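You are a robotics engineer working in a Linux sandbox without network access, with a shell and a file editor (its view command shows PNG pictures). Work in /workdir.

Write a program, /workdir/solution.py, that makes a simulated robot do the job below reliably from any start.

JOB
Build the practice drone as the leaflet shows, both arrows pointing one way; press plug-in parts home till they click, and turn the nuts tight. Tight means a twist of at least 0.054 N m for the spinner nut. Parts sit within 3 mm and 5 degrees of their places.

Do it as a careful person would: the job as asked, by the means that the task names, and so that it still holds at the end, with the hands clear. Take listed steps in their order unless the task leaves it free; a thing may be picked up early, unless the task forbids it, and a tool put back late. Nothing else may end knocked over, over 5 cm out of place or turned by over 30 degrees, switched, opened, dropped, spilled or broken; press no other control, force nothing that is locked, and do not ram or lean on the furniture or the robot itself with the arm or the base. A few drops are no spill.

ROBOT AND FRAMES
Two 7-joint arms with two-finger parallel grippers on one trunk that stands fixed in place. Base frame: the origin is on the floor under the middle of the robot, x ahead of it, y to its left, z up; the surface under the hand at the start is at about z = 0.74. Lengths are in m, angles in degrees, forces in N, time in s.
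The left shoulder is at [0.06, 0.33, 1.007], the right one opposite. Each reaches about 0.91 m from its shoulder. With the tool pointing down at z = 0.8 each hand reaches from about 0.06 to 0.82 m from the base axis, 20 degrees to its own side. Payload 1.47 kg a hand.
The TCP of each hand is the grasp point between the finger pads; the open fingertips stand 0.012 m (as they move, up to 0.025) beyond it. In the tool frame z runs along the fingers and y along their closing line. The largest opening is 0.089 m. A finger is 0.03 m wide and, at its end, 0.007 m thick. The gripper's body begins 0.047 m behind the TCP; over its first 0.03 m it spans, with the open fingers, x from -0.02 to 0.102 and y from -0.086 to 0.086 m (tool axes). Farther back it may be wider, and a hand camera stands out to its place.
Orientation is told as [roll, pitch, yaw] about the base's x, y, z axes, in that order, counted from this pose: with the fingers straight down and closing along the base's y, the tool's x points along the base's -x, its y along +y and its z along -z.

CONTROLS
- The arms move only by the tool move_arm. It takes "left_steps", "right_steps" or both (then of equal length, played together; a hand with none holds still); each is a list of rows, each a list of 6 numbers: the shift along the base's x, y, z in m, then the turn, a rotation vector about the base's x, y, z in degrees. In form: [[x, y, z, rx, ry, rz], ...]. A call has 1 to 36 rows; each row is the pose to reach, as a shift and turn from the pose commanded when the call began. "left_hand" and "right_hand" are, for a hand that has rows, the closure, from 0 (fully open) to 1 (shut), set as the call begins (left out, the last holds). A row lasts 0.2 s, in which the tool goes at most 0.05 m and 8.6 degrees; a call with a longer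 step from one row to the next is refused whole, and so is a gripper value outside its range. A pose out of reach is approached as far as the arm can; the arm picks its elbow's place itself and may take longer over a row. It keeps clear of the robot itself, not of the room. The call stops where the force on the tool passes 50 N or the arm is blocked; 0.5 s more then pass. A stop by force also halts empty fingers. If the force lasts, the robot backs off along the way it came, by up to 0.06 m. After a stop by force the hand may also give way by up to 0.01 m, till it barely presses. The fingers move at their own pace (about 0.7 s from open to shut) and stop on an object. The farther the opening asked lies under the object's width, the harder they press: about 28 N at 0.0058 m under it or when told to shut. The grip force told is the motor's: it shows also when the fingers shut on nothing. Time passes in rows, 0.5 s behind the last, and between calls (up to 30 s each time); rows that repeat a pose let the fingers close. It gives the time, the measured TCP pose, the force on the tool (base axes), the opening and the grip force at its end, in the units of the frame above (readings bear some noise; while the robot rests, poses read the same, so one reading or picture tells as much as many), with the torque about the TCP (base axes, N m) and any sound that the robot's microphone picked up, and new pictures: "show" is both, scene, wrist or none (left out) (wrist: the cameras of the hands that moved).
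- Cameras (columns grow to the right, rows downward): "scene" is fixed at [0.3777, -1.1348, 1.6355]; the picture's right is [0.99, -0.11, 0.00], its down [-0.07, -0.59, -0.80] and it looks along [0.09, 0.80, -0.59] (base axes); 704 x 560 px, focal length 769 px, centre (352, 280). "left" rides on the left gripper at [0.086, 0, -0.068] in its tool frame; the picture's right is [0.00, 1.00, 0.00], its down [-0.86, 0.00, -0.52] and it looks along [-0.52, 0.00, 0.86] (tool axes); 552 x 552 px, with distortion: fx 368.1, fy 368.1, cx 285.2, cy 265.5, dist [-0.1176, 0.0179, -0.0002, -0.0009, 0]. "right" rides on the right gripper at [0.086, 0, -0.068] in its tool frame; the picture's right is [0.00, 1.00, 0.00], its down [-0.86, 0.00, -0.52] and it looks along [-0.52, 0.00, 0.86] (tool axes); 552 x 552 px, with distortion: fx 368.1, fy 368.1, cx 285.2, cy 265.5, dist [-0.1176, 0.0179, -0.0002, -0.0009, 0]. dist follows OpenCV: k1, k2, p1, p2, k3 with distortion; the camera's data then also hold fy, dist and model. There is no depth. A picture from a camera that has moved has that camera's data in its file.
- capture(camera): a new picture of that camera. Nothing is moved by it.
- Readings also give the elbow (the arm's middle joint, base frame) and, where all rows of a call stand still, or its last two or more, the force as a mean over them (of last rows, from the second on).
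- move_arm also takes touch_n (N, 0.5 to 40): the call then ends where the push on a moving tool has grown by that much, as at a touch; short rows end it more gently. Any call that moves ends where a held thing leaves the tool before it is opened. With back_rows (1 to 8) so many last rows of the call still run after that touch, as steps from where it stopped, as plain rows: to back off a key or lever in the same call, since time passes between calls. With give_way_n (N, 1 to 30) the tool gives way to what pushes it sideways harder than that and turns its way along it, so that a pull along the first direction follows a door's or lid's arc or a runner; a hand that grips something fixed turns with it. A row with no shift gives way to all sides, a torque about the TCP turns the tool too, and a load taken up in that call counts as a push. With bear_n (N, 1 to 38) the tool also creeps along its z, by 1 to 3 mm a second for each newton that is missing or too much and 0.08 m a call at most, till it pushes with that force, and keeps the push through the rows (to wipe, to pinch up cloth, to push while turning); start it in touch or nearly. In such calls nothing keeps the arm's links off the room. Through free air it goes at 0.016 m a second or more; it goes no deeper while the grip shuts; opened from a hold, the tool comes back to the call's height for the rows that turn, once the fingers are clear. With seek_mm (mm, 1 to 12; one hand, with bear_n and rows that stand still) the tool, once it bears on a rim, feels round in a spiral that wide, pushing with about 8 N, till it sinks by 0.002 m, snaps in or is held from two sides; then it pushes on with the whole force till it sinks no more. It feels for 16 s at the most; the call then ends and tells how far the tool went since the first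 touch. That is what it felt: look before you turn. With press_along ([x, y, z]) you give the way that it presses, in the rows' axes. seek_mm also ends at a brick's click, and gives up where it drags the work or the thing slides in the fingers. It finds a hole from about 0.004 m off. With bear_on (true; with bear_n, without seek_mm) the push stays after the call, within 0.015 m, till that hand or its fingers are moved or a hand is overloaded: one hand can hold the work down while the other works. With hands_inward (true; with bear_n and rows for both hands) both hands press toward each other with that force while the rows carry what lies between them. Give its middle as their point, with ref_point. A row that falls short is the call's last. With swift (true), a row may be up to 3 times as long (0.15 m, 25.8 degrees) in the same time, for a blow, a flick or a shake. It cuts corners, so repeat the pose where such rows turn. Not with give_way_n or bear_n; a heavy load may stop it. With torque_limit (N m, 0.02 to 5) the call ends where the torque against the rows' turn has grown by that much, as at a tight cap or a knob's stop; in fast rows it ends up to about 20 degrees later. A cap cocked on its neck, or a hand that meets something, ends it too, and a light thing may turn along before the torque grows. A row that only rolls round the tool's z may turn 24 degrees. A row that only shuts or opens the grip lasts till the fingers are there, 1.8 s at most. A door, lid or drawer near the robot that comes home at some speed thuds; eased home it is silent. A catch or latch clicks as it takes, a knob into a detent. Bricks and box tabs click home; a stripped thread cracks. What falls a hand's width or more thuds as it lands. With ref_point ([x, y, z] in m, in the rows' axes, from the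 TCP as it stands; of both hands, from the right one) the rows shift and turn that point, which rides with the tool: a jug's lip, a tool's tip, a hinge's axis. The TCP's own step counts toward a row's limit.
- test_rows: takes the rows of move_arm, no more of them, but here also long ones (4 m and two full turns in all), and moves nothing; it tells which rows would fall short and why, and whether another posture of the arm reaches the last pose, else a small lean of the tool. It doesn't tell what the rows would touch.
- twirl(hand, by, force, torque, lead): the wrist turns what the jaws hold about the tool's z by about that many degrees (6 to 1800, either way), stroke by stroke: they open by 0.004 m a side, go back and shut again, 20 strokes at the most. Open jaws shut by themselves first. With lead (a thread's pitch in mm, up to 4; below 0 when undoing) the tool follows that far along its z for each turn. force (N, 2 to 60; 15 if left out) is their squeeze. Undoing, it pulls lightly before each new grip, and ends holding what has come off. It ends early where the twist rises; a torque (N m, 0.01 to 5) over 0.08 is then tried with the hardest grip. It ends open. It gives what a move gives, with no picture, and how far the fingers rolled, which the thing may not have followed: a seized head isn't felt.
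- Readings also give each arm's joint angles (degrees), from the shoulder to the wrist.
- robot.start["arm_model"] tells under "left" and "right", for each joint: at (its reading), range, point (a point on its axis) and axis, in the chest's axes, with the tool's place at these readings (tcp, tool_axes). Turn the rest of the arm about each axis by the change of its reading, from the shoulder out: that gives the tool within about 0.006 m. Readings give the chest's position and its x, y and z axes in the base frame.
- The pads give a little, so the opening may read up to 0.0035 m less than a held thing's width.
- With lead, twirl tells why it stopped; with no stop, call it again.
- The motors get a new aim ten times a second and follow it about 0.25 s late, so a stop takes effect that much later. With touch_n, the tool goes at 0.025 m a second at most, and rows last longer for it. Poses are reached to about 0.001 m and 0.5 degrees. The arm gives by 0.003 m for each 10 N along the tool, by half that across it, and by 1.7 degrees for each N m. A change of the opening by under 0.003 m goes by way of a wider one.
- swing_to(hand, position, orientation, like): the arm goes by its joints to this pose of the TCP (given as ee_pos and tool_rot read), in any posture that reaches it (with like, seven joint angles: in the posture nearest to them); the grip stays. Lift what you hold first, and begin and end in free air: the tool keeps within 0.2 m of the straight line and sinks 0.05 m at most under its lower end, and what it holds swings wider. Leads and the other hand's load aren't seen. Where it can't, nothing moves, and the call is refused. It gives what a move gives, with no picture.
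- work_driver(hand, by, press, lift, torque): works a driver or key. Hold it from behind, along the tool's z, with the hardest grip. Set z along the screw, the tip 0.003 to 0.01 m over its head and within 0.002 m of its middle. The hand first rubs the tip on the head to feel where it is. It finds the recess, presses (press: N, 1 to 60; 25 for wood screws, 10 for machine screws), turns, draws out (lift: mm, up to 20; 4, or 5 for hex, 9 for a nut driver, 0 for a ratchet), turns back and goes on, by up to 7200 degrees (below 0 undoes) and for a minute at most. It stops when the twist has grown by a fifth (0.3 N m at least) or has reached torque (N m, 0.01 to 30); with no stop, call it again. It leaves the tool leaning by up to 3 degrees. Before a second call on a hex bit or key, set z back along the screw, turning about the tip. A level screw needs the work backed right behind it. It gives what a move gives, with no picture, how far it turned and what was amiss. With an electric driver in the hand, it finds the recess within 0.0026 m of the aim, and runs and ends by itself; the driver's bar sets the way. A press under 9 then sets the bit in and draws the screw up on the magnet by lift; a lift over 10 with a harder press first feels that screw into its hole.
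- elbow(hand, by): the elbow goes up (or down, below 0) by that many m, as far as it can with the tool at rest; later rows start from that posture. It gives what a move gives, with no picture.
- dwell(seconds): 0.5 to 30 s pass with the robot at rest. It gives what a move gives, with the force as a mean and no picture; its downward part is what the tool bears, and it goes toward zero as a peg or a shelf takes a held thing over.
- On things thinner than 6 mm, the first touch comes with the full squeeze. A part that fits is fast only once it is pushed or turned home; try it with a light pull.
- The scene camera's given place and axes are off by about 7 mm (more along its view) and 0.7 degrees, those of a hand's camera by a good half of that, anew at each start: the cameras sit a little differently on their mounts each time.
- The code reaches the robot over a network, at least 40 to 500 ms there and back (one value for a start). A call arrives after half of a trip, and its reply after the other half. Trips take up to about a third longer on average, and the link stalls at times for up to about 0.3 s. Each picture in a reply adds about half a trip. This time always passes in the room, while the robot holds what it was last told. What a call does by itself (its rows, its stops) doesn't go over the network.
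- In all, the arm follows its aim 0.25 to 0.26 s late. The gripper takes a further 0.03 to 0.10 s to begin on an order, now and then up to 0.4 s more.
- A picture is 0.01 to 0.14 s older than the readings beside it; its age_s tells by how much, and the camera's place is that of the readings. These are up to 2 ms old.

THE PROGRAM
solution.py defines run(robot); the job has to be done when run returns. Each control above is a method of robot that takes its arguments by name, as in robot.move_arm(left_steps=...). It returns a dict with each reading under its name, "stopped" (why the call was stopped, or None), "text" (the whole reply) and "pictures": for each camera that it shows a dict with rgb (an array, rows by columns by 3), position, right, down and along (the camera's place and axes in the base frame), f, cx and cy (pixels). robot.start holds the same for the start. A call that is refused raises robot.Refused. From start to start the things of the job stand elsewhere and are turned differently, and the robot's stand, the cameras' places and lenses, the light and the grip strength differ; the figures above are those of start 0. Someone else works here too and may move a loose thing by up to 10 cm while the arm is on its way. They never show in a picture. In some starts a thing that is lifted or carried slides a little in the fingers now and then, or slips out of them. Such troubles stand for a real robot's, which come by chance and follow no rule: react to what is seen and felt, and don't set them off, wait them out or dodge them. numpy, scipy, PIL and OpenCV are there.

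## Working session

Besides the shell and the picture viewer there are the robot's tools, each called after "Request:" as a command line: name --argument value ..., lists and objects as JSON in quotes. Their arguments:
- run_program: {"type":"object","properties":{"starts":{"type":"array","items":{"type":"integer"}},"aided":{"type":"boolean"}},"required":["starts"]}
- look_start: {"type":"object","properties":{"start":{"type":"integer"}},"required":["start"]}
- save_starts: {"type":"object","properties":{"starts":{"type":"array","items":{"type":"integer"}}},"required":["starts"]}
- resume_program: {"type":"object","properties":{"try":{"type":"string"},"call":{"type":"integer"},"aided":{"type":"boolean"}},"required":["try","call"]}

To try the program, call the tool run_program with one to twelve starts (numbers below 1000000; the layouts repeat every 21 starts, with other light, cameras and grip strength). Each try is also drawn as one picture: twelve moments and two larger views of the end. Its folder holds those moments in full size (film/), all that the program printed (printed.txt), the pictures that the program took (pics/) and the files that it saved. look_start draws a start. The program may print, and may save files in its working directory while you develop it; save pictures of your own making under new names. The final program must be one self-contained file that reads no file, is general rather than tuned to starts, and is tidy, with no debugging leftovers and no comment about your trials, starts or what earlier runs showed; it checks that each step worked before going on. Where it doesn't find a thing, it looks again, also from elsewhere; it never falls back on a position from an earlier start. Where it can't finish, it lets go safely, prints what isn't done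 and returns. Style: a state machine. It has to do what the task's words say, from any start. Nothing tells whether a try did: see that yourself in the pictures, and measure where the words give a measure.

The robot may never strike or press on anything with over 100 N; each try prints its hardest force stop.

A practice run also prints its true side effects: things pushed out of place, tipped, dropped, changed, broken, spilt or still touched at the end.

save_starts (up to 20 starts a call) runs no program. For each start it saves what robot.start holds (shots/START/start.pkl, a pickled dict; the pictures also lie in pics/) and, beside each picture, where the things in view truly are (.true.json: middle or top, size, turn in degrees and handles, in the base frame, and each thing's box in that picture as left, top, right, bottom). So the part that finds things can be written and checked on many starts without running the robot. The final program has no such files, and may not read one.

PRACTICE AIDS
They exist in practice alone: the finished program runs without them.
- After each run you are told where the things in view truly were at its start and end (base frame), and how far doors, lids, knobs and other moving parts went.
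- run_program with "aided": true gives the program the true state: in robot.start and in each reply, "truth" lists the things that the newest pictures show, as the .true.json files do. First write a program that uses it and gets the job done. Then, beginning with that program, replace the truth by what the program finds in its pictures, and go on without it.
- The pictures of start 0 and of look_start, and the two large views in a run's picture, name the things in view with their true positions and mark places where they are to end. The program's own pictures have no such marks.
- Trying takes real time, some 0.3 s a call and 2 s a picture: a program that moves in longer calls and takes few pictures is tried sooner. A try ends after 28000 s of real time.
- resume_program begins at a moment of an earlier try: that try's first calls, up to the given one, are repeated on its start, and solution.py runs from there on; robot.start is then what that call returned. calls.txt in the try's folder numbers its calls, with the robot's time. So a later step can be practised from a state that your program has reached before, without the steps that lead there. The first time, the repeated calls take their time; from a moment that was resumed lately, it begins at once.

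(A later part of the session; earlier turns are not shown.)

Request:
run_program --starts '[76,81,82,83,86,89,91,93]' --aided false

```text
start 76: the program ran to its end; ended at 1961 s after 587 calls; force stops 0; side effects: none; picture: runs/036_start76/film.png
truly, at the start (base frame, m): practice drone frame middle [0.542, 0.01, 0.761], turned -147.0 degrees; black propeller middle [0.747, 0.423, 0.761], turned -24.0 degrees; orange propeller middle [0.704, 0.324, 0.761], turned -24.0 degrees; black propeller middle [0.725, 0.374, 0.761], turned -24.0 degrees; orange propeller middle [0.682, 0.275, 0.761], turned -24.0 degrees; red motor middle [0.54, 0.233, 0.763], turned -173.0 degrees; green motor middle [0.542, 0.312, 0.763], turned -124.0 degrees; blue motor middle [0.418, 0.375, 0.763], turned 18.0 degrees; yellow motor middle [0.535, 0.547, 0.763], turned 85.0 degrees; spinner nut middle [0.815, -0.195, 0.751], turned 99.0 degrees; spinner nut middle [0.706, -0.353, 0.751], turned -7.0 degrees; spinner nut middle [0.592, -0.46, 0.751], turned 141.0 degrees; spinner nut middle [0.526, -0.469, 0.751], turned -171.0 degrees; flight controller middle [0.774, -0.145, 0.749], turned -56.0 degrees; white canopy middle [0.606, -0.315, 0.753], turned 151.0 degrees; flight battery middle [0.706, -0.229, 0.752], turned -87.0 degrees
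truly, at the end (base frame, m): practice drone frame middle [0.528, 0.07, 0.761], turned -169.0 degrees; black propeller middle [0.404, 0.154, 0.805], turned 57.0 degrees; orange propeller middle [0.612, 0.195, 0.805], turned -36.0 degrees; black propeller middle [0.652, -0.013, 0.805], turned 52.0 degrees; orange propeller middle [0.444, -0.054, 0.805], turned -26.0 degrees; red motor middle [0.653, -0.013, 0.794], turned -166.0 degrees; green motor middle [0.445, -0.054, 0.794], turned -168.0 degrees; blue motor middle [0.404, 0.154, 0.794], turned 13.0 degrees; yellow motor middle [0.612, 0.195, 0.794], turned 72.0 degrees; spinner nut middle [0.612, 0.195, 0.821], turned -149.0 degrees; spinner nut middle [0.404, 0.154, 0.821], turned 47.0 degrees; spinner nut middle [0.653, -0.013, 0.821], turned -171.0 degrees; spinner nut middle [0.445, -0.054, 0.821], turned -115.0 degrees; white canopy middle [0.537, 0.024, 0.783], turned 11.0 degrees; flight battery middle [0.522, 0.1, 0.782], turned 11.0 degrees; antenna mast middle [0.512, 0.155, 0.802], turned -80.0 degrees
The drone is built.
done 16/16 sim 1960.4 real 1791

start 81: the program ran to its end; ended at 2122 s after 671 calls; force stops 0; side effects: none; picture: runs/036_start81/film.png
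truly, at the start (base frame, m): practice drone frame middle [0.629, 0.135, 0.761], turned 89.0 degrees; black propeller middle [0.698, 0.468, 0.761], turned 22.0 degrees; orange propeller middle [0.738, 0.368, 0.761], turned 22.0 degrees; black propeller middle [0.718, 0.418, 0.761], turned 22.0 degrees; orange propeller middle [0.759, 0.318, 0.761], turned 22.0 degrees; red motor middle [0.503, 0.465, 0.763], turned -147.0 degrees; green motor middle [0.421, 0.549, 0.763], turned 38.0 degrees; blue motor middle [0.45, 0.163, 0.763], turned 152.0 degrees; yellow motor middle [0.508, 0.307, 0.763], turned 41.0 degrees; spinner nut middle [0.624, -0.342, 0.751], turned -30.0 degrees; spinner nut middle [0.436, -0.287, 0.759], turned -88.0 degrees; spinner nut middle [0.54, -0.116, 0.751], turned 148.0 degrees; spinner nut middle [0.509, -0.036, 0.751], turned 135.0 degrees; flight controller middle [0.523, -0.409, 0.749], turned -146.0 degrees; white canopy middle [0.694, -0.319, 0.753], turned 59.0 degrees; flight battery middle [0.406, -0.458, 0.752], turned 152.0 degrees
truly, at the end (base frame, m): practice drone frame middle [0.538, 0.058, 0.761], turned 69.0 degrees; black propeller middle [0.675, 0.119, 0.805], turned -66.0 degrees; black propeller middle [0.401, -0.003, 0.805], turned -64.0 degrees; orange propeller middle [0.6, -0.079, 0.805], turned 23.0 degrees; red motor middle [0.401, -0.003, 0.794], turned 130.0 degrees; blue motor middle [0.675, 0.119, 0.794], turned 131.0 degrees; yellow motor middle [0.599, -0.079, 0.794], turned 11.0 degrees; spinner nut middle [0.599, -0.079, 0.821], turned 3.0 degrees; spinner nut middle [0.675, 0.119, 0.821], turned -92.0 degrees; white canopy middle [0.494, 0.075, 0.783], turned 69.0 degrees; flight battery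 middle [0.566, 0.048, 0.783], turned 68.0 degrees; antenna mast middle [0.619, 0.028, 0.802], turned -172.0 degrees; motor holder middle [0.425, 0.385, 0.748], turned -90.0 degrees
The drone is built.
done 16/16 sim 2121.8 real 1895

start 82: the program ran to its end; ended at 1994 s after 646 calls; force stops 0; side effects: none; picture: runs/036_start82/film.png
truly, at the start (base frame, m): practice drone frame middle [0.534, -0.074, 0.761], turned -43.0 degrees; black propeller middle [0.582, 0.328, 0.761], turned -9.0 degrees; orange propeller middle [0.566, 0.221, 0.761], turned -9.0 degrees; black propeller middle [0.574, 0.275, 0.761], turned -9.0 degrees; orange propeller middle [0.557, 0.168, 0.761], turned -9.0 degrees; red motor middle [0.466, 0.482, 0.763], turned -120.0 degrees; green motor middle [0.643, 0.466, 0.763], turned 117.0 degrees; blue motor middle [0.377, 0.139, 0.763], turned -159.0 degrees; yellow motor middle [0.761, 0.103, 0.763], turned -3.0 degrees; spinner nut middle [0.461, -0.54, 0.751], turned -161.0 degrees; spinner nut middle [0.35, -0.345, 0.751], turned 92.0 degrees; spinner nut middle [0.506, -0.384, 0.759], turned -60.0 degrees; spinner nut middle [0.436, -0.388, 0.759], turned -162.0 degrees; flight controller middle [0.433, -0.338, 0.757], turned 32.0 degrees; white canopy middle [0.537, -0.587, 0.753], turned -110.0 degrees; flight battery middle [0.696, -0.334, 0.752], turned 159.0 degrees
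truly, at the end (base frame, m): practice drone frame middle [0.533, -0.071, 0.761], turned -43.0 degrees; black propeller middle [0.527, 0.079, 0.805], turned 3.0 degrees; orange propeller middle [0.682, -0.065, 0.805], turned -59.0 degrees; black propeller middle [0.538, -0.22, 0.805], turned -23.0 degrees; orange propeller middle [0.383, -0.076, 0.805], turned -89.0 degrees; red motor middle [0.527, 0.079, 0.794], turned -163.0 degrees; green motor middle [0.682, -0.065, 0.794], turned 78.0 degrees; blue motor middle [0.538, -0.221, 0.794], turned 137.0 degrees; yellow motor middle [0.383, -0.076, 0.794], turned -42.0 degrees; spinner nut middle [0.538, -0.221, 0.821], turned -115.0 degrees; spinner nut middle [0.527, 0.079, 0.821], turned 140.0 degrees; spinner nut middle [0.682, -0.065, 0.821], turned -46.0 degrees; spinner nut middle [0.383, -0.076, 0.821], turned -109.0 degrees; white canopy middle [0.565, -0.036, 0.783], turned -43.0 degrees; flight battery middle [0.512, -0.093, 0.782], turned 138.0 degrees; antenna mast middle [0.474, -0.134, 0.802], turned -153.0 degrees
Trying again: the spinner nut has moved
Trying again: the spinner nut is not where it was
The drone is built.
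done 16/16 sim 1993.5 real 1866

start 83: the program ran to its end; ended at 2768 s after 941 calls; force stops 0; side effects: none; picture: runs/036_start83/film.png
truly, at the start (base frame, m): practice drone frame middle [0.653, 0.105, 0.761], turned -175.0 degrees; black propeller middle [0.779, 0.452, 0.761], turned -25.0 degrees; orange propeller middle [0.733, 0.355, 0.761], turned -25.0 degrees; black propeller middle [0.756, 0.403, 0.761], turned -25.0 degrees; orange propeller middle [0.711, 0.306, 0.761], turned -25.0 degrees; red motor middle [0.566, 0.607, 0.763], turned 124.0 degrees; green motor middle [0.399, 0.523, 0.763], turned 177.0 degrees; blue motor middle [0.458, 0.245, 0.763], turned -63.0 degrees; yellow motor middle [0.562, 0.337, 0.763], turned -3.0 degrees; spinner nut middle [0.454, 0.002, 0.751], turned 171.0 degrees; spinner nut middle [0.478, 0.093, 0.751], turned -17.0 degrees; spinner nut middle [0.656, -0.054, 0.751], turned 43.0 degrees; spinner nut middle [0.491, -0.042, 0.751], turned 35.0 degrees; flight controller middle [0.711, -0.064, 0.749], turned 171.0 degrees; white canopy middle [0.8, -0.238, 0.753], turned -125.0 degrees; flight battery middle [0.662, -0.153, 0.752], turned 79.0 degrees
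truly, at the end (base frame, m): practice drone frame middle [0.563, 0.136, 0.761], turned 154.0 degrees; black propeller middle [0.514, 0.277, 0.805], turned 19.0 degrees; orange propeller middle [0.705, 0.185, 0.805], turned -64.0 degrees; black propeller middle [0.612, -0.006, 0.805], turned 18.0 degrees; orange propeller middle [0.421, 0.087, 0.805], turned -70.0 degrees; red motor middle [0.612, -0.006, 0.794], turned 35.0 degrees; green motor middle [0.421, 0.087, 0.794], turned 95.0 degrees; blue motor middle [0.514, 0.278, 0.794], turned -84.0 degrees; yellow motor middle [0.704, 0.185, 0.794], turned -24.0 degrees; spinner nut middle [0.704, 0.185, 0.821], turned -138.0 degrees; spinner nut middle [0.514, 0.278, 0.821], turned 148.0 degrees; spinner nut middle [0.612, -0.006, 0.821], turned 63.0 degrees; spinner nut middle [0.421, 0.087, 0.821], turned 26.0 degrees; white canopy middle [0.542, 0.094, 0.783], turned -26.0 degrees; flight battery middle [0.576, 0.163, 0.783], turned -27.0 degrees; antenna mast middle [0.6, 0.213, 0.802], turned 29.0 degrees
Trying again: stopped in row 5 (left hand): the held thing left the tool; the commanded pose is now the measured one
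Trying again: stopped in row 18 (left hand): the held thing left the tool; the commanded pose is now the measured one
Trying again: stopped in row 9 (left hand): the held thing left the tool; the commanded pose is now the measured one
Trying again: stopped in row 14 (left hand): the held thing left the tool; the commanded pose is now the measured one
Trying again: stopped in row 2 (left hand): the held thing left the tool; the commanded pose is now the measured one
The drone is built.
done 16/16 sim 2767.9 real 2392

start 86: the program ran to its end; ended at 2816 s after 893 calls; force stops 0; side effects: none; picture: runs/036_start86/film.png
truly, at the start (base frame, m): practice drone frame middle [0.714, 0.104, 0.761], turned -84.0 degrees; black propeller middle [0.809, 0.543, 0.761], turned -24.0 degrees; orange propeller middle [0.765, 0.445, 0.761], turned -24.0 degrees; black propeller middle [0.787, 0.494, 0.761], turned -24.0 degrees; orange propeller middle [0.742, 0.395, 0.761], turned -24.0 degrees; red motor middle [0.77, 0.287, 0.763], turned 67.0 degrees; green motor middle [0.49, 0.211, 0.763], turned -175.0 degrees; blue motor middle [0.487, 0.278, 0.763], turned 38.0 degrees; yellow motor middle [0.608, 0.574, 0.763], turned -42.0 degrees; spinner nut middle [0.632, -0.089, 0.751], turned -153.0 degrees; spinner nut middle [0.737, -0.221, 0.751], turned -67.0 degrees; spinner nut middle [0.562, -0.072, 0.751], turned 129.0 degrees; spinner nut middle [0.742, -0.117, 0.751], turned -121.0 degrees; flight controller middle [0.497, 0.036, 0.749], turned -61.0 degrees; white canopy middle [0.526, -0.409, 0.753], turned -6.0 degrees; flight battery middle [0.691, -0.401, 0.752], turned 113.0 degrees
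truly, at the end (base frame, m): practice drone frame middle [0.581, 0.224, 0.761], turned -85.0 degrees; black propeller middle [0.677, 0.339, 0.805], turned -48.0 degrees; orange propeller middle [0.466, 0.32, 0.805], turned 53.0 degrees; black propeller middle [0.486, 0.109, 0.805], turned 143.0 degrees; orange propeller middle [0.697, 0.129, 0.805], turned 123.0 degrees; red motor middle [0.677, 0.34, 0.794], turned 38.0 degrees; green motor middle [0.697, 0.129, 0.794], turned 156.0 degrees; blue motor middle [0.486, 0.108, 0.794], turned 36.0 degrees; yellow motor middle [0.466, 0.319, 0.794], turned -82.0 degrees; spinner nut middle [0.486, 0.108, 0.821], turned -112.0 degrees; spinner nut middle [0.466, 0.319, 0.821], turned 2.0 degrees; spinner nut middle [0.677, 0.34, 0.821], turned 177.0 degrees; spinner nut middle [0.697, 0.129, 0.821], turned -69.0 degrees; white canopy middle [0.628, 0.228, 0.783], turned 95.0 degrees; flight battery middle [0.551, 0.221, 0.782], turned 96.0 degrees; antenna mast middle [0.496, 0.216, 0.802], turned -96.0 degrees
Trying again: stopped in row 18 (left hand): the held thing left the tool; the commanded pose is now the measured one
Trying again: there is no way to move the black propeller
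Trying again: there is no way to move the black propeller
Trying again: there is no way to move the black propeller
The drone is built.
done 16/16 sim 2815.9 real 2369

start 89: the program ran to its end; ended at 2012 s after 636 calls; force stops 1, the hardest at 50 N; side effects: none; picture: runs/036_start89/film.png
truly, at the start (base frame, m): practice drone frame middle [0.6, 0.149, 0.761], turned -171.0 degrees; black propeller middle [0.627, 0.497, 0.761], turned 2.0 degrees; orange propeller middle [0.631, 0.389, 0.761], turned 2.0 degrees; black propeller middle [0.629, 0.443, 0.761], turned 2.0 degrees; orange propeller middle [0.633, 0.336, 0.761], turned 2.0 degrees; red motor middle [0.532, 0.569, 0.763], turned -11.0 degrees; green motor middle [0.545, 0.631, 0.763], turned -123.0 degrees; blue motor middle [0.413, 0.176, 0.763], turned -8.0 degrees; yellow motor middle [0.508, 0.446, 0.763], turned 180.0 degrees; spinner nut middle [0.652, -0.286, 0.751], turned 110.0 degrees; spinner nut middle [0.416, -0.019, 0.751], turned -16.0 degrees; spinner nut middle [0.423, -0.36, 0.751], turned -21.0 degrees; spinner nut middle [0.478, -0.193, 0.759], turned 163.0 degrees; flight controller middle [0.393, 0.055, 0.749], turned -103.0 degrees; white canopy middle [0.659, -0.121, 0.753], turned 135.0 degrees; flight battery middle [0.603, -0.352, 0.752], turned -123.0 degrees
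truly, at the end (base frame, m): practice drone frame middle [0.505, 0.133, 0.761], turned 179.0 degrees; black propeller middle [0.4, 0.241, 0.805], turned 26.0 degrees; orange propeller middle [0.612, 0.237, 0.805], turned -42.0 degrees; black propeller middle [0.609, 0.025, 0.805], turned 39.0 degrees; orange propeller middle [0.397, 0.029, 0.805], turned -54.0 degrees; red motor middle [0.609, 0.025, 0.794], turned -60.0 degrees; green motor middle [0.397, 0.029, 0.794], turned -180.0 degrees; blue motor middle [0.401, 0.241, 0.794], turned -2.0 degrees; yellow motor middle [0.613, 0.237, 0.794], turned -180.0 degrees; spinner nut middle [0.397, 0.029, 0.821], turned 154.0 degrees; spinner nut middle [0.401, 0.241, 0.821], turned -5.0 degrees; spinner nut middle [0.609, 0.025, 0.821], turned 9.0 degrees; spinner nut middle [0.613, 0.237, 0.821], turned -136.0 degrees; white canopy middle [0.504, 0.086, 0.783], turned 179.0 degrees; flight battery middle [0.505, 0.163, 0.783], turned 180.0 degrees; antenna mast middle [0.506, 0.219, 0.802], turned -65.0 degrees
Trying again: the flight controller has moved
Trying again: the flight controller has moved
The drone is built.
done 16/16 sim 2012.4 real 1893

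start 91: the program ran to its end; ended at 2159 s after 690 calls; force stops 1, the hardest at 50 N; side effects: none; picture: runs/036_start91/film.png
truly, at the start (base frame, m): practice drone frame middle [0.624, 0.087, 0.761], turned -91.0 degrees; black propeller middle [0.714, 0.474, 0.761], turned -5.0 degrees; orange propeller middle [0.705, 0.366, 0.761], turned -5.0 degrees; black propeller middle [0.709, 0.42, 0.761], turned -5.0 degrees; orange propeller middle [0.7, 0.312, 0.761], turned -5.0 degrees; red motor middle [0.456, 0.119, 0.763], turned -166.0 degrees; green motor middle [0.56, 0.26, 0.763], turned -31.0 degrees; blue motor middle [0.56, 0.349, 0.763], turned 52.0 degrees; yellow motor middle [0.435, 0.582, 0.763], turned -162.0 degrees; spinner nut middle [0.62, -0.262, 0.751], turned 165.0 degrees; spinner nut middle [0.447, 0.022, 0.751], turned 121.0 degrees; spinner nut middle [0.516, -0.252, 0.759], turned 136.0 degrees; spinner nut middle [0.513, -0.075, 0.751], turned 106.0 degrees; flight controller middle [0.557, -0.22, 0.757], turned -77.0 degrees; white canopy middle [0.769, -0.286, 0.753], turned 35.0 degrees; flight battery middle [0.77, -0.112, 0.752], turned -127.0 degrees
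truly, at the end (base frame, m): practice drone frame middle [0.568, 0.046, 0.761], turned -101.0 degrees; black propeller middle [0.693, 0.128, 0.805], turned -54.0 degrees; orange propeller middle [0.485, 0.171, 0.805], turned 35.0 degrees; black propeller middle [0.443, -0.038, 0.805], turned -67.0 degrees; orange propeller middle [0.651, -0.079, 0.805], turned 17.0 degrees; red motor middle [0.693, 0.129, 0.794], turned 142.0 degrees; green motor middle [0.651, -0.079, 0.794], turned -40.0 degrees; blue motor middle [0.443, -0.037, 0.794], turned 20.0 degrees; yellow motor middle [0.485, 0.171, 0.794], turned 140.0 degrees; spinner nut middle [0.651, -0.079, 0.821], turned -175.0 degrees; spinner nut middle [0.693, 0.129, 0.821], turned -142.0 degrees; spinner nut middle [0.443, -0.037, 0.821], turned 155.0 degrees; spinner nut middle [0.485, 0.171, 0.821], turned 141.0 degrees; white canopy middle [0.614, 0.036, 0.783], turned 78.0 degrees; flight battery middle [0.539, 0.052, 0.782], turned -100.0 degrees; antenna mast middle [0.484, 0.063, 0.802], turned 78.0 degrees
Trying again: the spinner nut has moved
Trying again: the blue motor has moved
The drone is built.
done 16/16 sim 2158.5 real 2022

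start 93: the program ran to its end; ended at 2305 s after 868 calls; force stops 0; side effects: none; picture: runs/036_start93/film.png
truly, at the start (base frame, m): practice drone frame middle [0.66, 0.1, 0.761], turned -90.0 degrees; black propeller middle [0.712, 0.487, 0.761], turned -10.0 degrees; orange propeller middle [0.692, 0.381, 0.761], turned -10.0 degrees; black propeller middle [0.702, 0.434, 0.761], turned -10.0 degrees; orange propeller middle [0.682, 0.328, 0.761], turned -10.0 degrees; red motor middle [0.495, 0.217, 0.771], turned 174.0 degrees; green motor middle [0.607, 0.615, 0.763], turned 173.0 degrees; blue motor middle [0.539, 0.552, 0.763], turned 86.0 degrees; yellow motor middle [0.598, 0.261, 0.763], turned 67.0 degrees; spinner nut middle [0.746, -0.075, 0.751], turned 84.0 degrees; spinner nut middle [0.665, -0.384, 0.751], turned -159.0 degrees; spinner nut middle [0.694, -0.19, 0.751], turned 87.0 degrees; spinner nut middle [0.594, -0.076, 0.751], turned 112.0 degrees; flight controller middle [0.813, -0.188, 0.749], turned -19.0 degrees; white canopy middle [0.769, -0.271, 0.753], turned 9.0 degrees; flight battery middle [0.737, -0.37, 0.752], turned -33.0 degrees
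truly, at the end (base frame, m): practice drone frame middle [0.568, -0.049, 0.761], turned -92.0 degrees; black propeller middle [0.678, 0.054, 0.805], turned -32.0 degrees; orange propeller middle [0.692, 0.38, 0.761], turned -10.0 degrees; black propeller middle [0.605, 0.633, 0.745], turned 30.0 degrees; orange propeller middle [0.682, 0.327, 0.761], turned -10.0 degrees; red motor middle [0.678, 0.054, 0.794], turned -152.0 degrees; green motor middle [0.67, -0.158, 0.794], turned 88.0 degrees; blue motor middle [0.459, -0.151, 0.794], turned 28.0 degrees; yellow motor middle [0.466, 0.061, 0.794], turned 28.0 degrees; spinner nut middle [0.679, -0.254, 0.751], turned 84.0 degrees; spinner nut middle [0.665, -0.384, 0.751], turned -159.0 degrees; spinner nut middle [0.694, -0.19, 0.751], turned 87.0 degrees; spinner nut middle [0.679, -0.319, 0.751], turned 81.0 degrees; white canopy middle [0.615, -0.05, 0.783], turned 88.0 degrees; flight battery middle [0.538, -0.048, 0.783], turned -92.0 degrees; antenna mast middle [0.482, -0.046, 0.802], turned -119.0 degrees
Trying again: the black propeller is not in its place
Trying again: there is no way to move the black propeller
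Trying again: the black propeller did not go home
Trying again: the fingers did not close on the part
Trying again: the black propeller has moved
Trying again: there is no way to move the black propeller
Trying again: the black propeller has moved
Trying again: there is no way to move the black propeller
Trying again: there is no way to move the black propeller
Trying again: the black propeller did not go home
Trying again: the black propeller did not go home
Trying again: the black propeller did not go home
Stopped: there is no way to move the black propeller. Not done: black propeller on the red arm, black propeller on the blue arm, orange propeller on the green arm, orange propeller on the yellow arm, spinner nut on the red arm, spinner nut on the green arm, spinner nut on the blue arm, spinner nut on the yellow arm.
done 8/16 sim 2304.8 real 1862
```

```bash
cd /workdir && ls runs/036_start93 | tr '\n' ' '; grep -v genexpr runs/036_start93/trace.txt | wc; grep -n "Trying" runs/036_start93/trace.txt | head -3; cat dev/trace.py | head -80
```

```text
calls.txt film film.png pics printed.txt solution.py state_0061.pkz state_0088.pkz state_0114.pkz state_0140.pkz state_0167.pkz state_0190.pkz state_0213.pkz state_0243.pkz state_0271.pkz state_0296.pkz state_0320.pkz state_0347.pkz state_0399.pkz state_0415.pkz state_0434.pkz state_0487.pkz state_0519.pkz state_0541.pkz state_0563.pkz state_0584.pkz state_0609.pkz state_0633.pkz state_0653.pkz state_0669.pkz state_0688.pkz state_0746.pkz state_0802.pkz state_0860.pkz trace.txt views.pkl    1320   22473  126885
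745:## Trying again: the black propeller is not in its place
785:## Trying again: there is no way to move the black propeller
878:## Trying again: the black propeller did not go home


# ================================================================ development tracing
import time as _time, pickle as _pickle, sys as _sys, base64 as _b64, zlib as _zlib, traceback as _tb
_LOG = open("trace.txt", "w"); _N = [0, 0]; _T0 = _time.time(); _JOB = []
np.set_printoptions(suppress=True, linewidth=200)
def _log(*a): print(*a, file=_LOG, flush=True)
_print = print
def print(*a, **k):
    if "file" in k or not str(a[0]).startswith("Fitted"): _print(*a, **k)
    if "file" not in k: _print("##", *a, file=_LOG, flush=True)
def _p(pose): return f"{((place(pose) - Z * TABLE) / MM).round(1)} y{bearing(pose[:3, 0]):.1f} t{min(tilt(pose), 180 - tilt(pose)):.1f}"
_call = Arm.call
def _traced_call(self, control, **k):
    n = len(self.sounds); _N[0] += 1
    try: r = _call(self, control, **k)
    except Setback as e:
        _N[0] -= 1; _log(f"  REFUSED {control} {e}"); raise
    o = self.reply; rows = k.get(self.hand + "_steps")
    opts = {a.replace(self.hand + "_", ""): (round(b, 2) if isinstance(b, float) else b) for a, b in k.items() if not isinstance(b, list) and a != "hand"}
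    extra = {a: b for a, b in o.items() if a not in ("stopped", "text", "time_s", "pictures", "truth") and not a.startswith(("left", "right", "chest", "stopped", "heard"))}
    if control == "move_arm" and len(rows) == 5 and not np.any(rows): extra["mean"] = self.read("mean force").tolist()
    _log(f"  {_N[0]} {o['time_s']} {self.hand[0]} {control[:5]}{len(rows) if rows else ''} {opts or ''} {_p(self.pose)} F{self.read('contact_force')} w{self.opening / MM:.1f} J={self.read('joint angles')[2:].round().astype(int)}", self.sounds[n:] or "", (r or "").split("; the commanded")[0].split("hand): ")[-1], extra or "")
    if o.get("pictures"):
        pic = dict(o["pictures"][self.hand]); pic["rgb"] = cv2.imencode(".jpg", pic["rgb"], [cv2.IMWRITE_JPEG_QUALITY, 98, cv2.IMWRITE_JPEG_SAMPLING_FACTOR, cv2.IMWRITE_JPEG_SAMPLING_FACTOR_444])[1]
        _pickle.dump(dict(n=_N[0], pic=pic, hand=self.hand, opening=self.opening, truth=o.get("truth"), state=_state(_JOB[0], False)), _VIEWS); _VIEWS.flush()
    return r
_VIEWS = open("views.pkl", "wb")
Arm.call = _traced_call
_fit = fit
def fit(views, solids, pose, *a, **k):
    r = _fit(views, solids, pose, *a, **k); who = _sys._getframe(1).f_code.co_name
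    if not who.startswith("examine"):
        s = step_between(pose, r.pose); _log(f"     fit/{who} {r.score:.2f} n{r.count} d{(s[:3] / MM).round(1)}{s[3:].round(1)}")
    return r
_find = find
def find(kind, *a, **k):
    r = _find(kind, *a, **k); _log(f"     find {kind.name}:", [f"{f.score:.2f} {_p(f.pose)}" for f in r]); return r
_NAMES = {k.name: k for k in KINDS}
def _state(job, full=True):
    d = dict(frame=job.frame, done=[(s.kind.name, s.seat, s.arm) for s in job.done], todo=[(s.kind.name, s.seat, s.arm) for s in job.todo],
             loose=[(p.kind.name, p.pose) for p in job.loose], part=job.loose.index(job.part) if job.part in job.loose else None, held=job.held,
             arm=job.arms.index(job.arm), arms=[(a.lens.error, a.lens.gain, a.aim, None) for a in job.arms], n=_N[0])
    if full: d.update(ground=job.ground and job.ground.__dict__, start={k: job.arms[0].robot.start[k] for k in ("arm_model", "chest position")})
    return d
def _restore(job, d):
    job.frame, job.held = d["frame"], d["held"]
    job.done, job.todo = ([Step(_NAMES[n], s, a) for n, s, a in d[key]] for key in ("done", "todo"))
    job.loose = [Part(_NAMES[n], p) for n, p in d["loose"]]; job.arm = job.arms[d["arm"]]; _N[0] = d["n"]
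    job.part = None if d["part"] is None else job.loose[d["part"]]
    for a, v in zip(job.arms, d["arms"]): a.lens.error, a.lens.gain, a.aim, a.bias = v
    if d.get("ground"): job.ground = Ground.__new__(Ground); job.ground.__dict__.update(d["ground"])
def _wrap(name):
    f = getattr(Job, name)
    def g(self, *a, **k):
        if name == "choose":
            open(f"state_{_N[0]:04d}.pkz", "wb").write(_zlib.compress(_pickle.dumps(_state(self))))
            if len(self.done) >= _STOP_AFTER: return None
        t = _time.process_time()
        if name != "make_plan": _log(f"{name} [{self.part.kind.name if self.part else ''}] real {_time.time() - _T0:.0f}")
        r = f(self, *a, **k)
        if name == "make_plan":
            _log(f"     plan {self.errand} direct={self.direct}", r and f"{r.arm.hand} cost {r.cost:.0f} lean {r.grip.lean} w{r.grip.width / MM:.0f} from {_p(self.part.pose)} to {_p(r.goal)}", f"{_time.process_time() - t:.1f}s")
        return r
    setattr(Job, name, g)
for _name in "survey choose slide_frame search make_room make_plan inspect grasp carry set_down line_up insert set_nut regrip press_home tighten press_motor check recover put_back final_check".split():
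    if hasattr(Job, _name): _wrap(_name)
def run(robot):
    if _RESUME:
        d = _pickle.loads(_zlib.decompress(_b64.b64decode(_RESUME)))
        for k, v in d["start"].items(): robot.start.setdefault(k, v)
    job = Job(robot); _JOB.append(job)
    if _RESUME:
        _restore(job, d); job.survey = lambda: job.choose
    try: job.run()
    except Exception: print(_tb.format_exc()[-900:])
    print(f"done {len(job.done)}/16 sim {job.arm.reply['time_s']} real {_time.time() - _T0:.0f}")
def _truth(job, tag):
    arm = job.arm
    ts = [t for t in arm.reply.get("truth") or [] if length(np.array(t["centre"][:2]) - place(job.frame @ job.done[-1].seat)[:2]) < .02 or "frame" in t["name"]]
```

```bash
cd /workdir && cat src/60_job.py | sed -n 1,360p
```

```text
# ---------------------------------------------------------------- the job

SURVEY = [(0.42, 0.60, 0.34, 0, 31), (0.70, 0.52, 0.42, 0, 31), (0.72, 0.31, 0.42, 0, 31), (0.46, 0.45, 0.34, 0, 31),
          (0.47, 0.29, 0.34, 0, 31), (0.42, 0.11, 0.34, 0, 45), (0.70, 0.10, 0.42, 0, 31),
          (0.58, 0.18, 0.42, -90, -5), (0.58, 0.45, 0.42, -90, -5)]  # x, y, distance, heading, lean, for the left hand
KINDS = [CONTROLLER, BATTERY, *MOTORS.values(), ORANGE_PROPELLER, BLACK_PROPELLER, MAST, CANOPY, NUT]  # the plainest first
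HOVER = 32 * MM
HEAVIEST = 1.6  # N; no single part weighs as much
MOST_SETBACKS = MOST_RELAYS = 12  # in one step of the leaflet
MOST_REPAIRS = 3  # of steps that had been done


class GiveUp(Exception):
    """The job can't be finished."""


class Job:
    """The state machine. Each state is a method that returns the next one."""

    def __init__(self, robot):
        self.sounds = []
        self.arms = [Arm(robot, hand, self.sounds) for hand in HANDS]
        self.arm = self.arms[1]
        self.frame = self.ground = None
        self.todo, self.done, self.loose = list(LEAFLET), [], []
        self.part = self.plan = self.view = None
        self.errand = "fit"  # or "aside": what is to happen to self.part
        self.keep_clear = []  # what a part that is put aside has to stay away from
        self.cleared = []  # the parts that were to be put aside, once for each try
        self.covered = []  # points on the table that the drone is to be slid away from
        self.distant = []  # arms, each with a seat that the drone is to be slid toward them for
        self.direct = False  # whether the plan ends at the seat
        self.held = None  # the pose of the part in the tool's frame
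        self.astray = False  # whether the part is away from where it was last seen at rest
        self.seated = False  # whether it has been left in its seat
        self.bumped = False  # whether something was met where nothing was known
        self.latches = {}  # for each plug-in place: whether its catch was last heard to take
        self.setbacks = self.relays = self.repairs = 0

    def run(self):
        state = self.survey
        try:
            while state:
                try:
                    state = state()
                except (Setback, ValueError, IndexError, cv2.error) as setback:  # the latter: pictures that make no sense
                    self.setbacks += 1
                    if self.setbacks > MOST_SETBACKS:
                        raise GiveUp(setback) from setback
                    print(f"Trying again: {setback}")
                    self.bumped |= isinstance(setback, Bump)
                    state = self.recover
        except GiveUp as reason:
            self.abandon(reason)

    # ---- what is where

    @property
    def seat(self):
        return self.frame @ self.todo[0].seat

    def drone(self, steps, frame=None):
        frame = self.frame if frame is None else frame
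        return [Part(FRAME, frame)] + [Part(step.kind, frame @ step.seat) for step in steps]

    def finished(self, frame):
        """The space that the whole drone will take."""
        sweeps = [Seen(SWEEP, frame @ step.seat) for step in LEAFLET if step.kind in PROPELLERS.values()]
        return self.drone(LEAFLET, frame) + sweeps

    def things(self, without=None):
        return self.drone(self.done) + [part for part in self.loose if part is not without]

    def room(self, without=None):
        return Room(self.ground, self.things(without))

    def latched(self):
        """Whether the catch at this step's place holds, by the last sound heard there."""
        where = self.todo[0].arm or self.todo[0].kind
        if self.sounds:
            self.latches[where] = self.sounds[-1] != "pop"
            self.sounds.clear()
        return self.latches.get(where, False)

    def use(self, arm):
        """Only one arm is over the table at a time."""
        if arm is not self.arm:
            self.arm.park()
            self.arm = arm

    def tour(self, offset=0):
        views = []
        for arm in sorted(self.arms, key=lambda arm: arm is self.arm):
            self.use(arm)
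            arm.climb()
            arm.stay(opening=OPEN)
            for x, y, distance, heading, lean in SURVEY:
                arm.swing(aimed_at(np.array([x, (y + offset) * arm.side, TABLE]), distance, heading * arm.side, lean))
                views.append(arm.look())
        return views

    def look_at(self, target, distance, arm=None):
        self.use(arm or min(self.arms, key=lambda arm: arm.distance(target) - 0.1 * (arm is self.arm)))
        room, views = self.room(), []
        for pose in viewpoints(self.arm, target, distance, room, self.things(self.part))[::-1]:
            with contextlib.suppress(FellShort):
                self.arm.travel(pose, room, opening=OPEN)
            views.append(self.arm.look())
        if not views:
            raise Setback("there is no place to look from")
        return views

    def track_frame(self, views, others=()):
        """Corrects the frame's pose by these views; tells whether they show it where it was."""
        hiding = [*self.things(self.part)[1:], *others]
        found = fit(views, FRAME.solids, self.frame, ON_TABLE * [[1], [1], [0.01]], hiding, (14, 7, 3, 2))
        if found.score < (0.4 if length(place(found.pose) - place(self.frame)) < 2 * MM else 0.55):
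            return False
        self.frame = found.pose
        self.done = [self.as_spun(step, views) if step.kind in PROPELLERS.values() else step for step in self.done]
        return True

    def as_spun(self, step, views):
        """The step, with its propeller turned as the views show it."""
        poses = [step.seat @ turn(Z * yaw) for yaw in range(0, 180, 3)]
        blades = np.array([(x, y, 4.6) for x in np.r_[-70:-29:5, 30:71:5] for y in (-5, 0, 5)]) * MM
        points = spread(self.frame @ poses, blades)
        votes = sum(levelled(view, evidence(view, step.kind.colour, self.drone([])), points).sum(axis=1) for view in views)
        return step._replace(seat=poses[votes.argmax()]) if votes.max() > max(votes[0], 0) + 20 else step

    def relocate_frame(self):
        """Looks where the frame is now. Returns the views that show it."""
        views = self.look_at(place(self.frame), 0.36)
        if not self.track_frame(views):
            self.frame = next((pose for pose in map(find_frame, self.wider(views)) if pose is not None), self.frame)
            views = self.look_at(place(self.frame), 0.36)
            if not self.track_frame(views):
                raise Setback("the frame is not where it was")
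        return views

    def sighting(self, kind, views, centre, half, least=0.55):
        """Where these views show the part at hand, on the table or else on the drone; None if they don't."""
        known = self.things(self.part)
        finds = find(kind, views, known, centre, half, axis=self.part.axis if self.part else Z)
        if not finds or finds[0].score < 0.7:
            heights = TABLE + relief(known)
            finds += [found for floor in FLOORS for found in find(kind, views, known, centre, half, floor=floor)
                      if under(heights, apply(found.pose, kind.points)).max() > kind.bottom(found.pose) - 8 * MM]
        best = max(finds, key=lambda found: found.score, default=None)
        return best.pose if best and best.score > least else None

    def wider(self, views):
        yield views
        yield self.tour(0.02 * (self.setbacks % 3 - 1))

    # ---- states: getting ready

    def survey(self):
        views = self.tour(-0.02 * self.setbacks)
        for arm in self.arms:
            arm.lens.balance([view for view in views if view.lens is arm.lens])
        frame = find_frame(views)
        if frame is None:
            raise Setback("the frame is not in sight")
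        ground = Ground(views, [Part(FRAME, frame)])
        room = Room(ground, [])
        for arm in sorted(self.arms, key=lambda arm: arm is not self.arm):
            self.use(arm)
            for heading, height in (-110, 0.21), (-60, 0.13), (0, 0.21), (60, 0.13), (110, 0.21):
                pose = tool_pose(place(frame) + Z * height, arm.azimuth(place(frame)) + heading)
                while arm.distance(place(pose)) > 0.4 and (arm.strain(pose)[0] == np.inf or room.intrusion(pose, OPEN)[0] > -0.04):
                    pose = arm.drawn_in(pose, 0.02)
                arm.swing(pose)
                views.append(arm.look())
        found = calibrate(views, frame)
        if found.score < 0.6:
            raise Setback("the pictures of the frame don't agree")
        self.frame = found.pose
        self.take_stock(views, ground.area)
        self.ground = Ground(views, self.things())
        return self.choose

    def take_stock(self, views, area):
        """Finds all the parts that are still to be fitted."""
        self.loose = []
        for kind in KINDS:
            count = sum(step.kind is kind for step in self.todo)
            if count:
                self.loose += [Part(kind, found.pose) for found in find(kind, views, self.things(), *area, count)[:count]]

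    def choose(self):
        """Decides what to handle next: the frame, a part that is in the way, or the next part of the leaflet."""
        self.part, self.astray, self.seated = None, False, False
        if not self.todo:
            return self.final_check
        kind = self.todo[0].kind
        spare = 8 * MM if any(step.arm for step in self.done) else 0
        motors_due = self.todo[0].arm and overreach(self.arms, self.frame).min(axis=1).max() > spare
        far = min(arm.distance(place(self.seat)) for arm in self.arms) > UPRIGHT_REACH + 0.01
        if self.covered or self.distant or motors_due or far:
            return self.slide_frame
        self.part, self.errand, self.keep_clear = self.handiest(kind), "fit", self.finished(self.frame)
        if kind in PROPELLERS.values():
            self.todo[0] = self.turned_clear(self.todo[0])
        hemmed = self.todo[0].arm and next(filter(self.would_be_hemmed_in, self.loose), None)
        if hemmed:
            self.part, self.errand = hemmed, "aside"
            self.cleared.append(hemmed)
        return self.inspect if self.part else self.search

    def turned_clear(self, step):
        """The step, with its propeller so turned that it can be set on and keeps away from the other loose parts."""
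        gaps = np.minimum(distance_to(relief([part for part in self.loose if part is not self.part])), 0.04)
        room, options = self.room(self.part), []
        for yaw in sorted(range(-75, 91, 15), key=abs):
            pose = shift(place(step.seat)) @ turn(Z * (ARM_ANGLES[step.arm] - yaw))
            plan = self.part and plan_fitting(self.arms, self.part, self.frame @ pose, room)
            gap = gaps[relief([Part(step.kind, self.frame @ pose)]) > 0].mean()
            options.append(((max(plan.cost, 30) if plan else 200) + 60 * (abs(yaw) > 45) - round(2000 * gap, 1), pose))
        return step._replace(seat=min(options, key=lambda option: option[0])[1])

    def would_be_hemmed_in(self, part):
        """Whether the next step (for a nut: any later one) would leave little room to pick this part up."""
        step = self.todo[0]
        if part is self.part or length(part.middle - place(self.seat)) > 0.2 or self.cleared.count(part) > 1:
            return False
        coming = self.finished(self.frame) if part.kind is NUT else self.drone([step])
        return not handy(self.arms, part, Room(self.ground, self.things(part) + coming))

    def handiest(self, kind):
        """Of the loose parts of this kind, the one that leaves the best pairing with the seats; after setbacks, another."""
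        parts = [part for part in self.loose if part.kind is kind]
        sides = [(self.frame @ step.seat)[1, 3] for step in self.todo if step.kind is kind]
        parts.sort(key=lambda part: part.pose[1, 3])
        return parts[(sorted(sides).index(sides[0]) + self.setbacks // 4) % len(parts)] if parts else None

    def slide_frame(self):
        """Slides the frame over the table, to bring its sockets into reach or to get at something under it."""
        covered, distant, self.covered, self.distant = self.covered, self.distant, [], []
        goal, blocking = plan_slide(self.arms, self.drone(self.done), self.ground, self.loose, covered, distant)
        if blocking:
            step = step_between(self.frame, goal)
            self.keep_clear = self.finished(goal) + [Part(FRAME, nudged(self.frame, step * k / 8)) for k in range(8)]
            self.part, self.errand = blocking[0], "aside"
            return self.inspect
        self.relocate_frame()
        options = []
        for arm, grip in itertools.product(self.arms, frame_grips()):
            cost = grip.cost
            for frame in self.frame, goal:
                room = Room(self.ground, self.drone([step for step in self.done if step.kind is not BATTERY], frame)[1:] + self.loose)
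                cost += awkwardness(arm, frame @ grip.pose, grip.width, room, TABLE)[0]
            options.append(Plan(cost, arm, grip, goal))
        cost, arm, grip, _ = min(options, key=lambda plan: plan.cost)
        if cost == np.inf:
            raise Setback("the frame can't be gripped")
        self.use(arm)
        arm.travel(raised(self.frame @ grip.pose, CLEAR), self.room(), opening=grip.width + SLACK)
        if not self.track_frame([arm.look()]):
            raise Setback("the frame has moved")
        self.take_hold(self.frame @ grip.pose, grip.width)
        arm.move(goal @ grip.pose, fast=6 * MM)
        self.frame = goal
        self.let_go(grip.width)
        self.relocate_frame()
        return self.choose

    # ---- states: picking a part up

    def search(self):
        """Looks for the part round its last place, then over the whole table; failing that, in its seat or under the drone."""
        kind = self.part.kind if self.part else self.todo[0].kind
        self.loose, self.astray = [part for part in self.loose if part is not self.part], False
        near = self.look_at(self.part.middle if self.part else place(self.frame), 0.36)
        for views in self.wider(near):
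            self.track_frame(views)
            wary = views is near and self.setbacks % 3 == 2  # a faint find must not keep the search from going wider
            pose = self.sighting(kind, views, *self.ground.area, 0.72 if wary else 0.55)
            if pose is not None:
                self.loose.append(Part(kind, pose))
                self.ground.explain(self.loose[-1])
                return self.choose
        if self.part and self.errand == "fit" and (kind is NUT or self.seen_closely(self.todo[0])):
            return self.regrip
        if self.setbacks % 4 == 3:
            self.covered = list(apply(self.frame, np.linspace(-Y, Y, 5) * 0.08))
        raise Setback(f"the {kind.name} is not in sight")

    def future_room(self):
        """The room without the part at hand, and with all that it has to keep clear of."""
        return Room(self.ground, self.things(self.part) + self.keep_clear)

    def make_plan(self):
        part, room, future = self.part, self.room(self.part), self.future_room()
        fitting = self.errand == "fit"

        def useful(moved):
            return plan_fitting(self.arms, moved, self.seat, room) if fitting else handy(self.arms, moved, future)

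        self.plan = fitting and useful(part)
        self.direct = bool(self.plan)
        if not self.direct:
            holds = {arm: holds_on(arm, part, room, 180) for arm in self.arms}
            takers = [arm for arm in self.arms if fitting and arm.distance(place(self.seat)) < UPRIGHT_REACH + 0.02]
            for arms in filter(None, (takers, self.arms)):
                self.plan = self.plan or plan_relay(part, holds, arms, room, future.clearance(), useful)
            if fitting and self.plan and self.relays % 2 and tilt(part.pose) < 30 and not useful(Part(part.kind, self.plan.goal)):
                self.distant, self.relays = [(self.plan.arm, place(self.todo[0].seat))], self.relays + 1
                raise Setback(f"the {part.kind.name} can't be brought to its seat from where it is")
        return self.plan

    def inspect(self):
        """Measures the part from close by and plans its move."""
        part, plan = self.part, self.make_plan()
        views = self.look_at(part.middle, 0.17 + part.kind.radius / 2, plan.arm if plan else None)
        if length(part.middle - place(self.frame)) < 0.22:
            self.track_frame(views)
        pose = self.sighting(part.kind, views, part.middle, 0.04 + part.kind.radius)
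        if pose is None:
            self.astray = True
            raise Setback(f"the {part.kind.name} is not where it was")
        before, part.pose = part.middle, pose
        if length(part.middle - before) > 0.03:
            raise Setback(f"the {part.kind.name} has moved")
        return self.grasp if self.make_plan() else self.make_room

    def make_room(self):
        """Has the nearest thing moved away from a part that can't be gripped."""
        part = self.part
        gaps = distance_to(relief([part]))
        near = [(gaps[relief([other]) > 0].min(), other) for other in self.loose if other is not part and self.cleared.count(other) < 2]
        gap, other = min(near + [(gaps[relief(self.drone(self.done)) > 0].min(), None)], key=lambda pair: pair[0])
        if gap < 0.04 and other:
            self.keep_clear.append(part)
            self.part, self.errand = other, "aside"
            self.cleared.append(other)
            return self.inspect
        self.covered = [apply(part.pose, solid.middle) for solid in part.solids[:3]] if gap < 0.04 else []
        raise Setback(f"there is no way to move the {part.kind.name}")

    def grasp(self):
        part, (_, arm, grip, _) = self.part, self.plan
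        others = self.things(part)
        self.use(arm)
        tool = part.pose @ grip.pose
        above = apply(part.pose, part.kind.points)[:, 2].max() - apply(tool, gripper_points(round(grip.width / MM))[0])[:, 2].min()
        arm.travel(raised(tool, above + 0.015), self.room(), opening=grip.width + SLACK)
        found = fit([arm.look()], part.solids, part.pose, ON_TABLE * [[1], [1], [0.01]], others, (6, 3, 2))
        if found.score < 0.4 or length(place(found.pose) - place(part.pose)) > 4 * MM:
            raise Setback(f"the {part.kind.name} has moved")
        self.take_hold(tool, grip.width)
        view = arm.look()
        pose = view.tool @ inverse(grip.pose)
        found = fit([view], part.solids, raised(pose, part.pose[2, 3] - pose[2, 3]), ON_TABLE * [[1], [1], [0.1]], others, (8, 4, 2))
        held = inverse(view.tool) @ found.pose
        if found.score < 0.45 and abs(place(held) - place(inverse(grip.pose)))[1] > 2 * MM:
            raise Setback(f"the {part.kind.name} does not sit in the fingers as planned")
        self.held, self.astray = held, True
        arm.rise(HOVER)
        return self.carry
```

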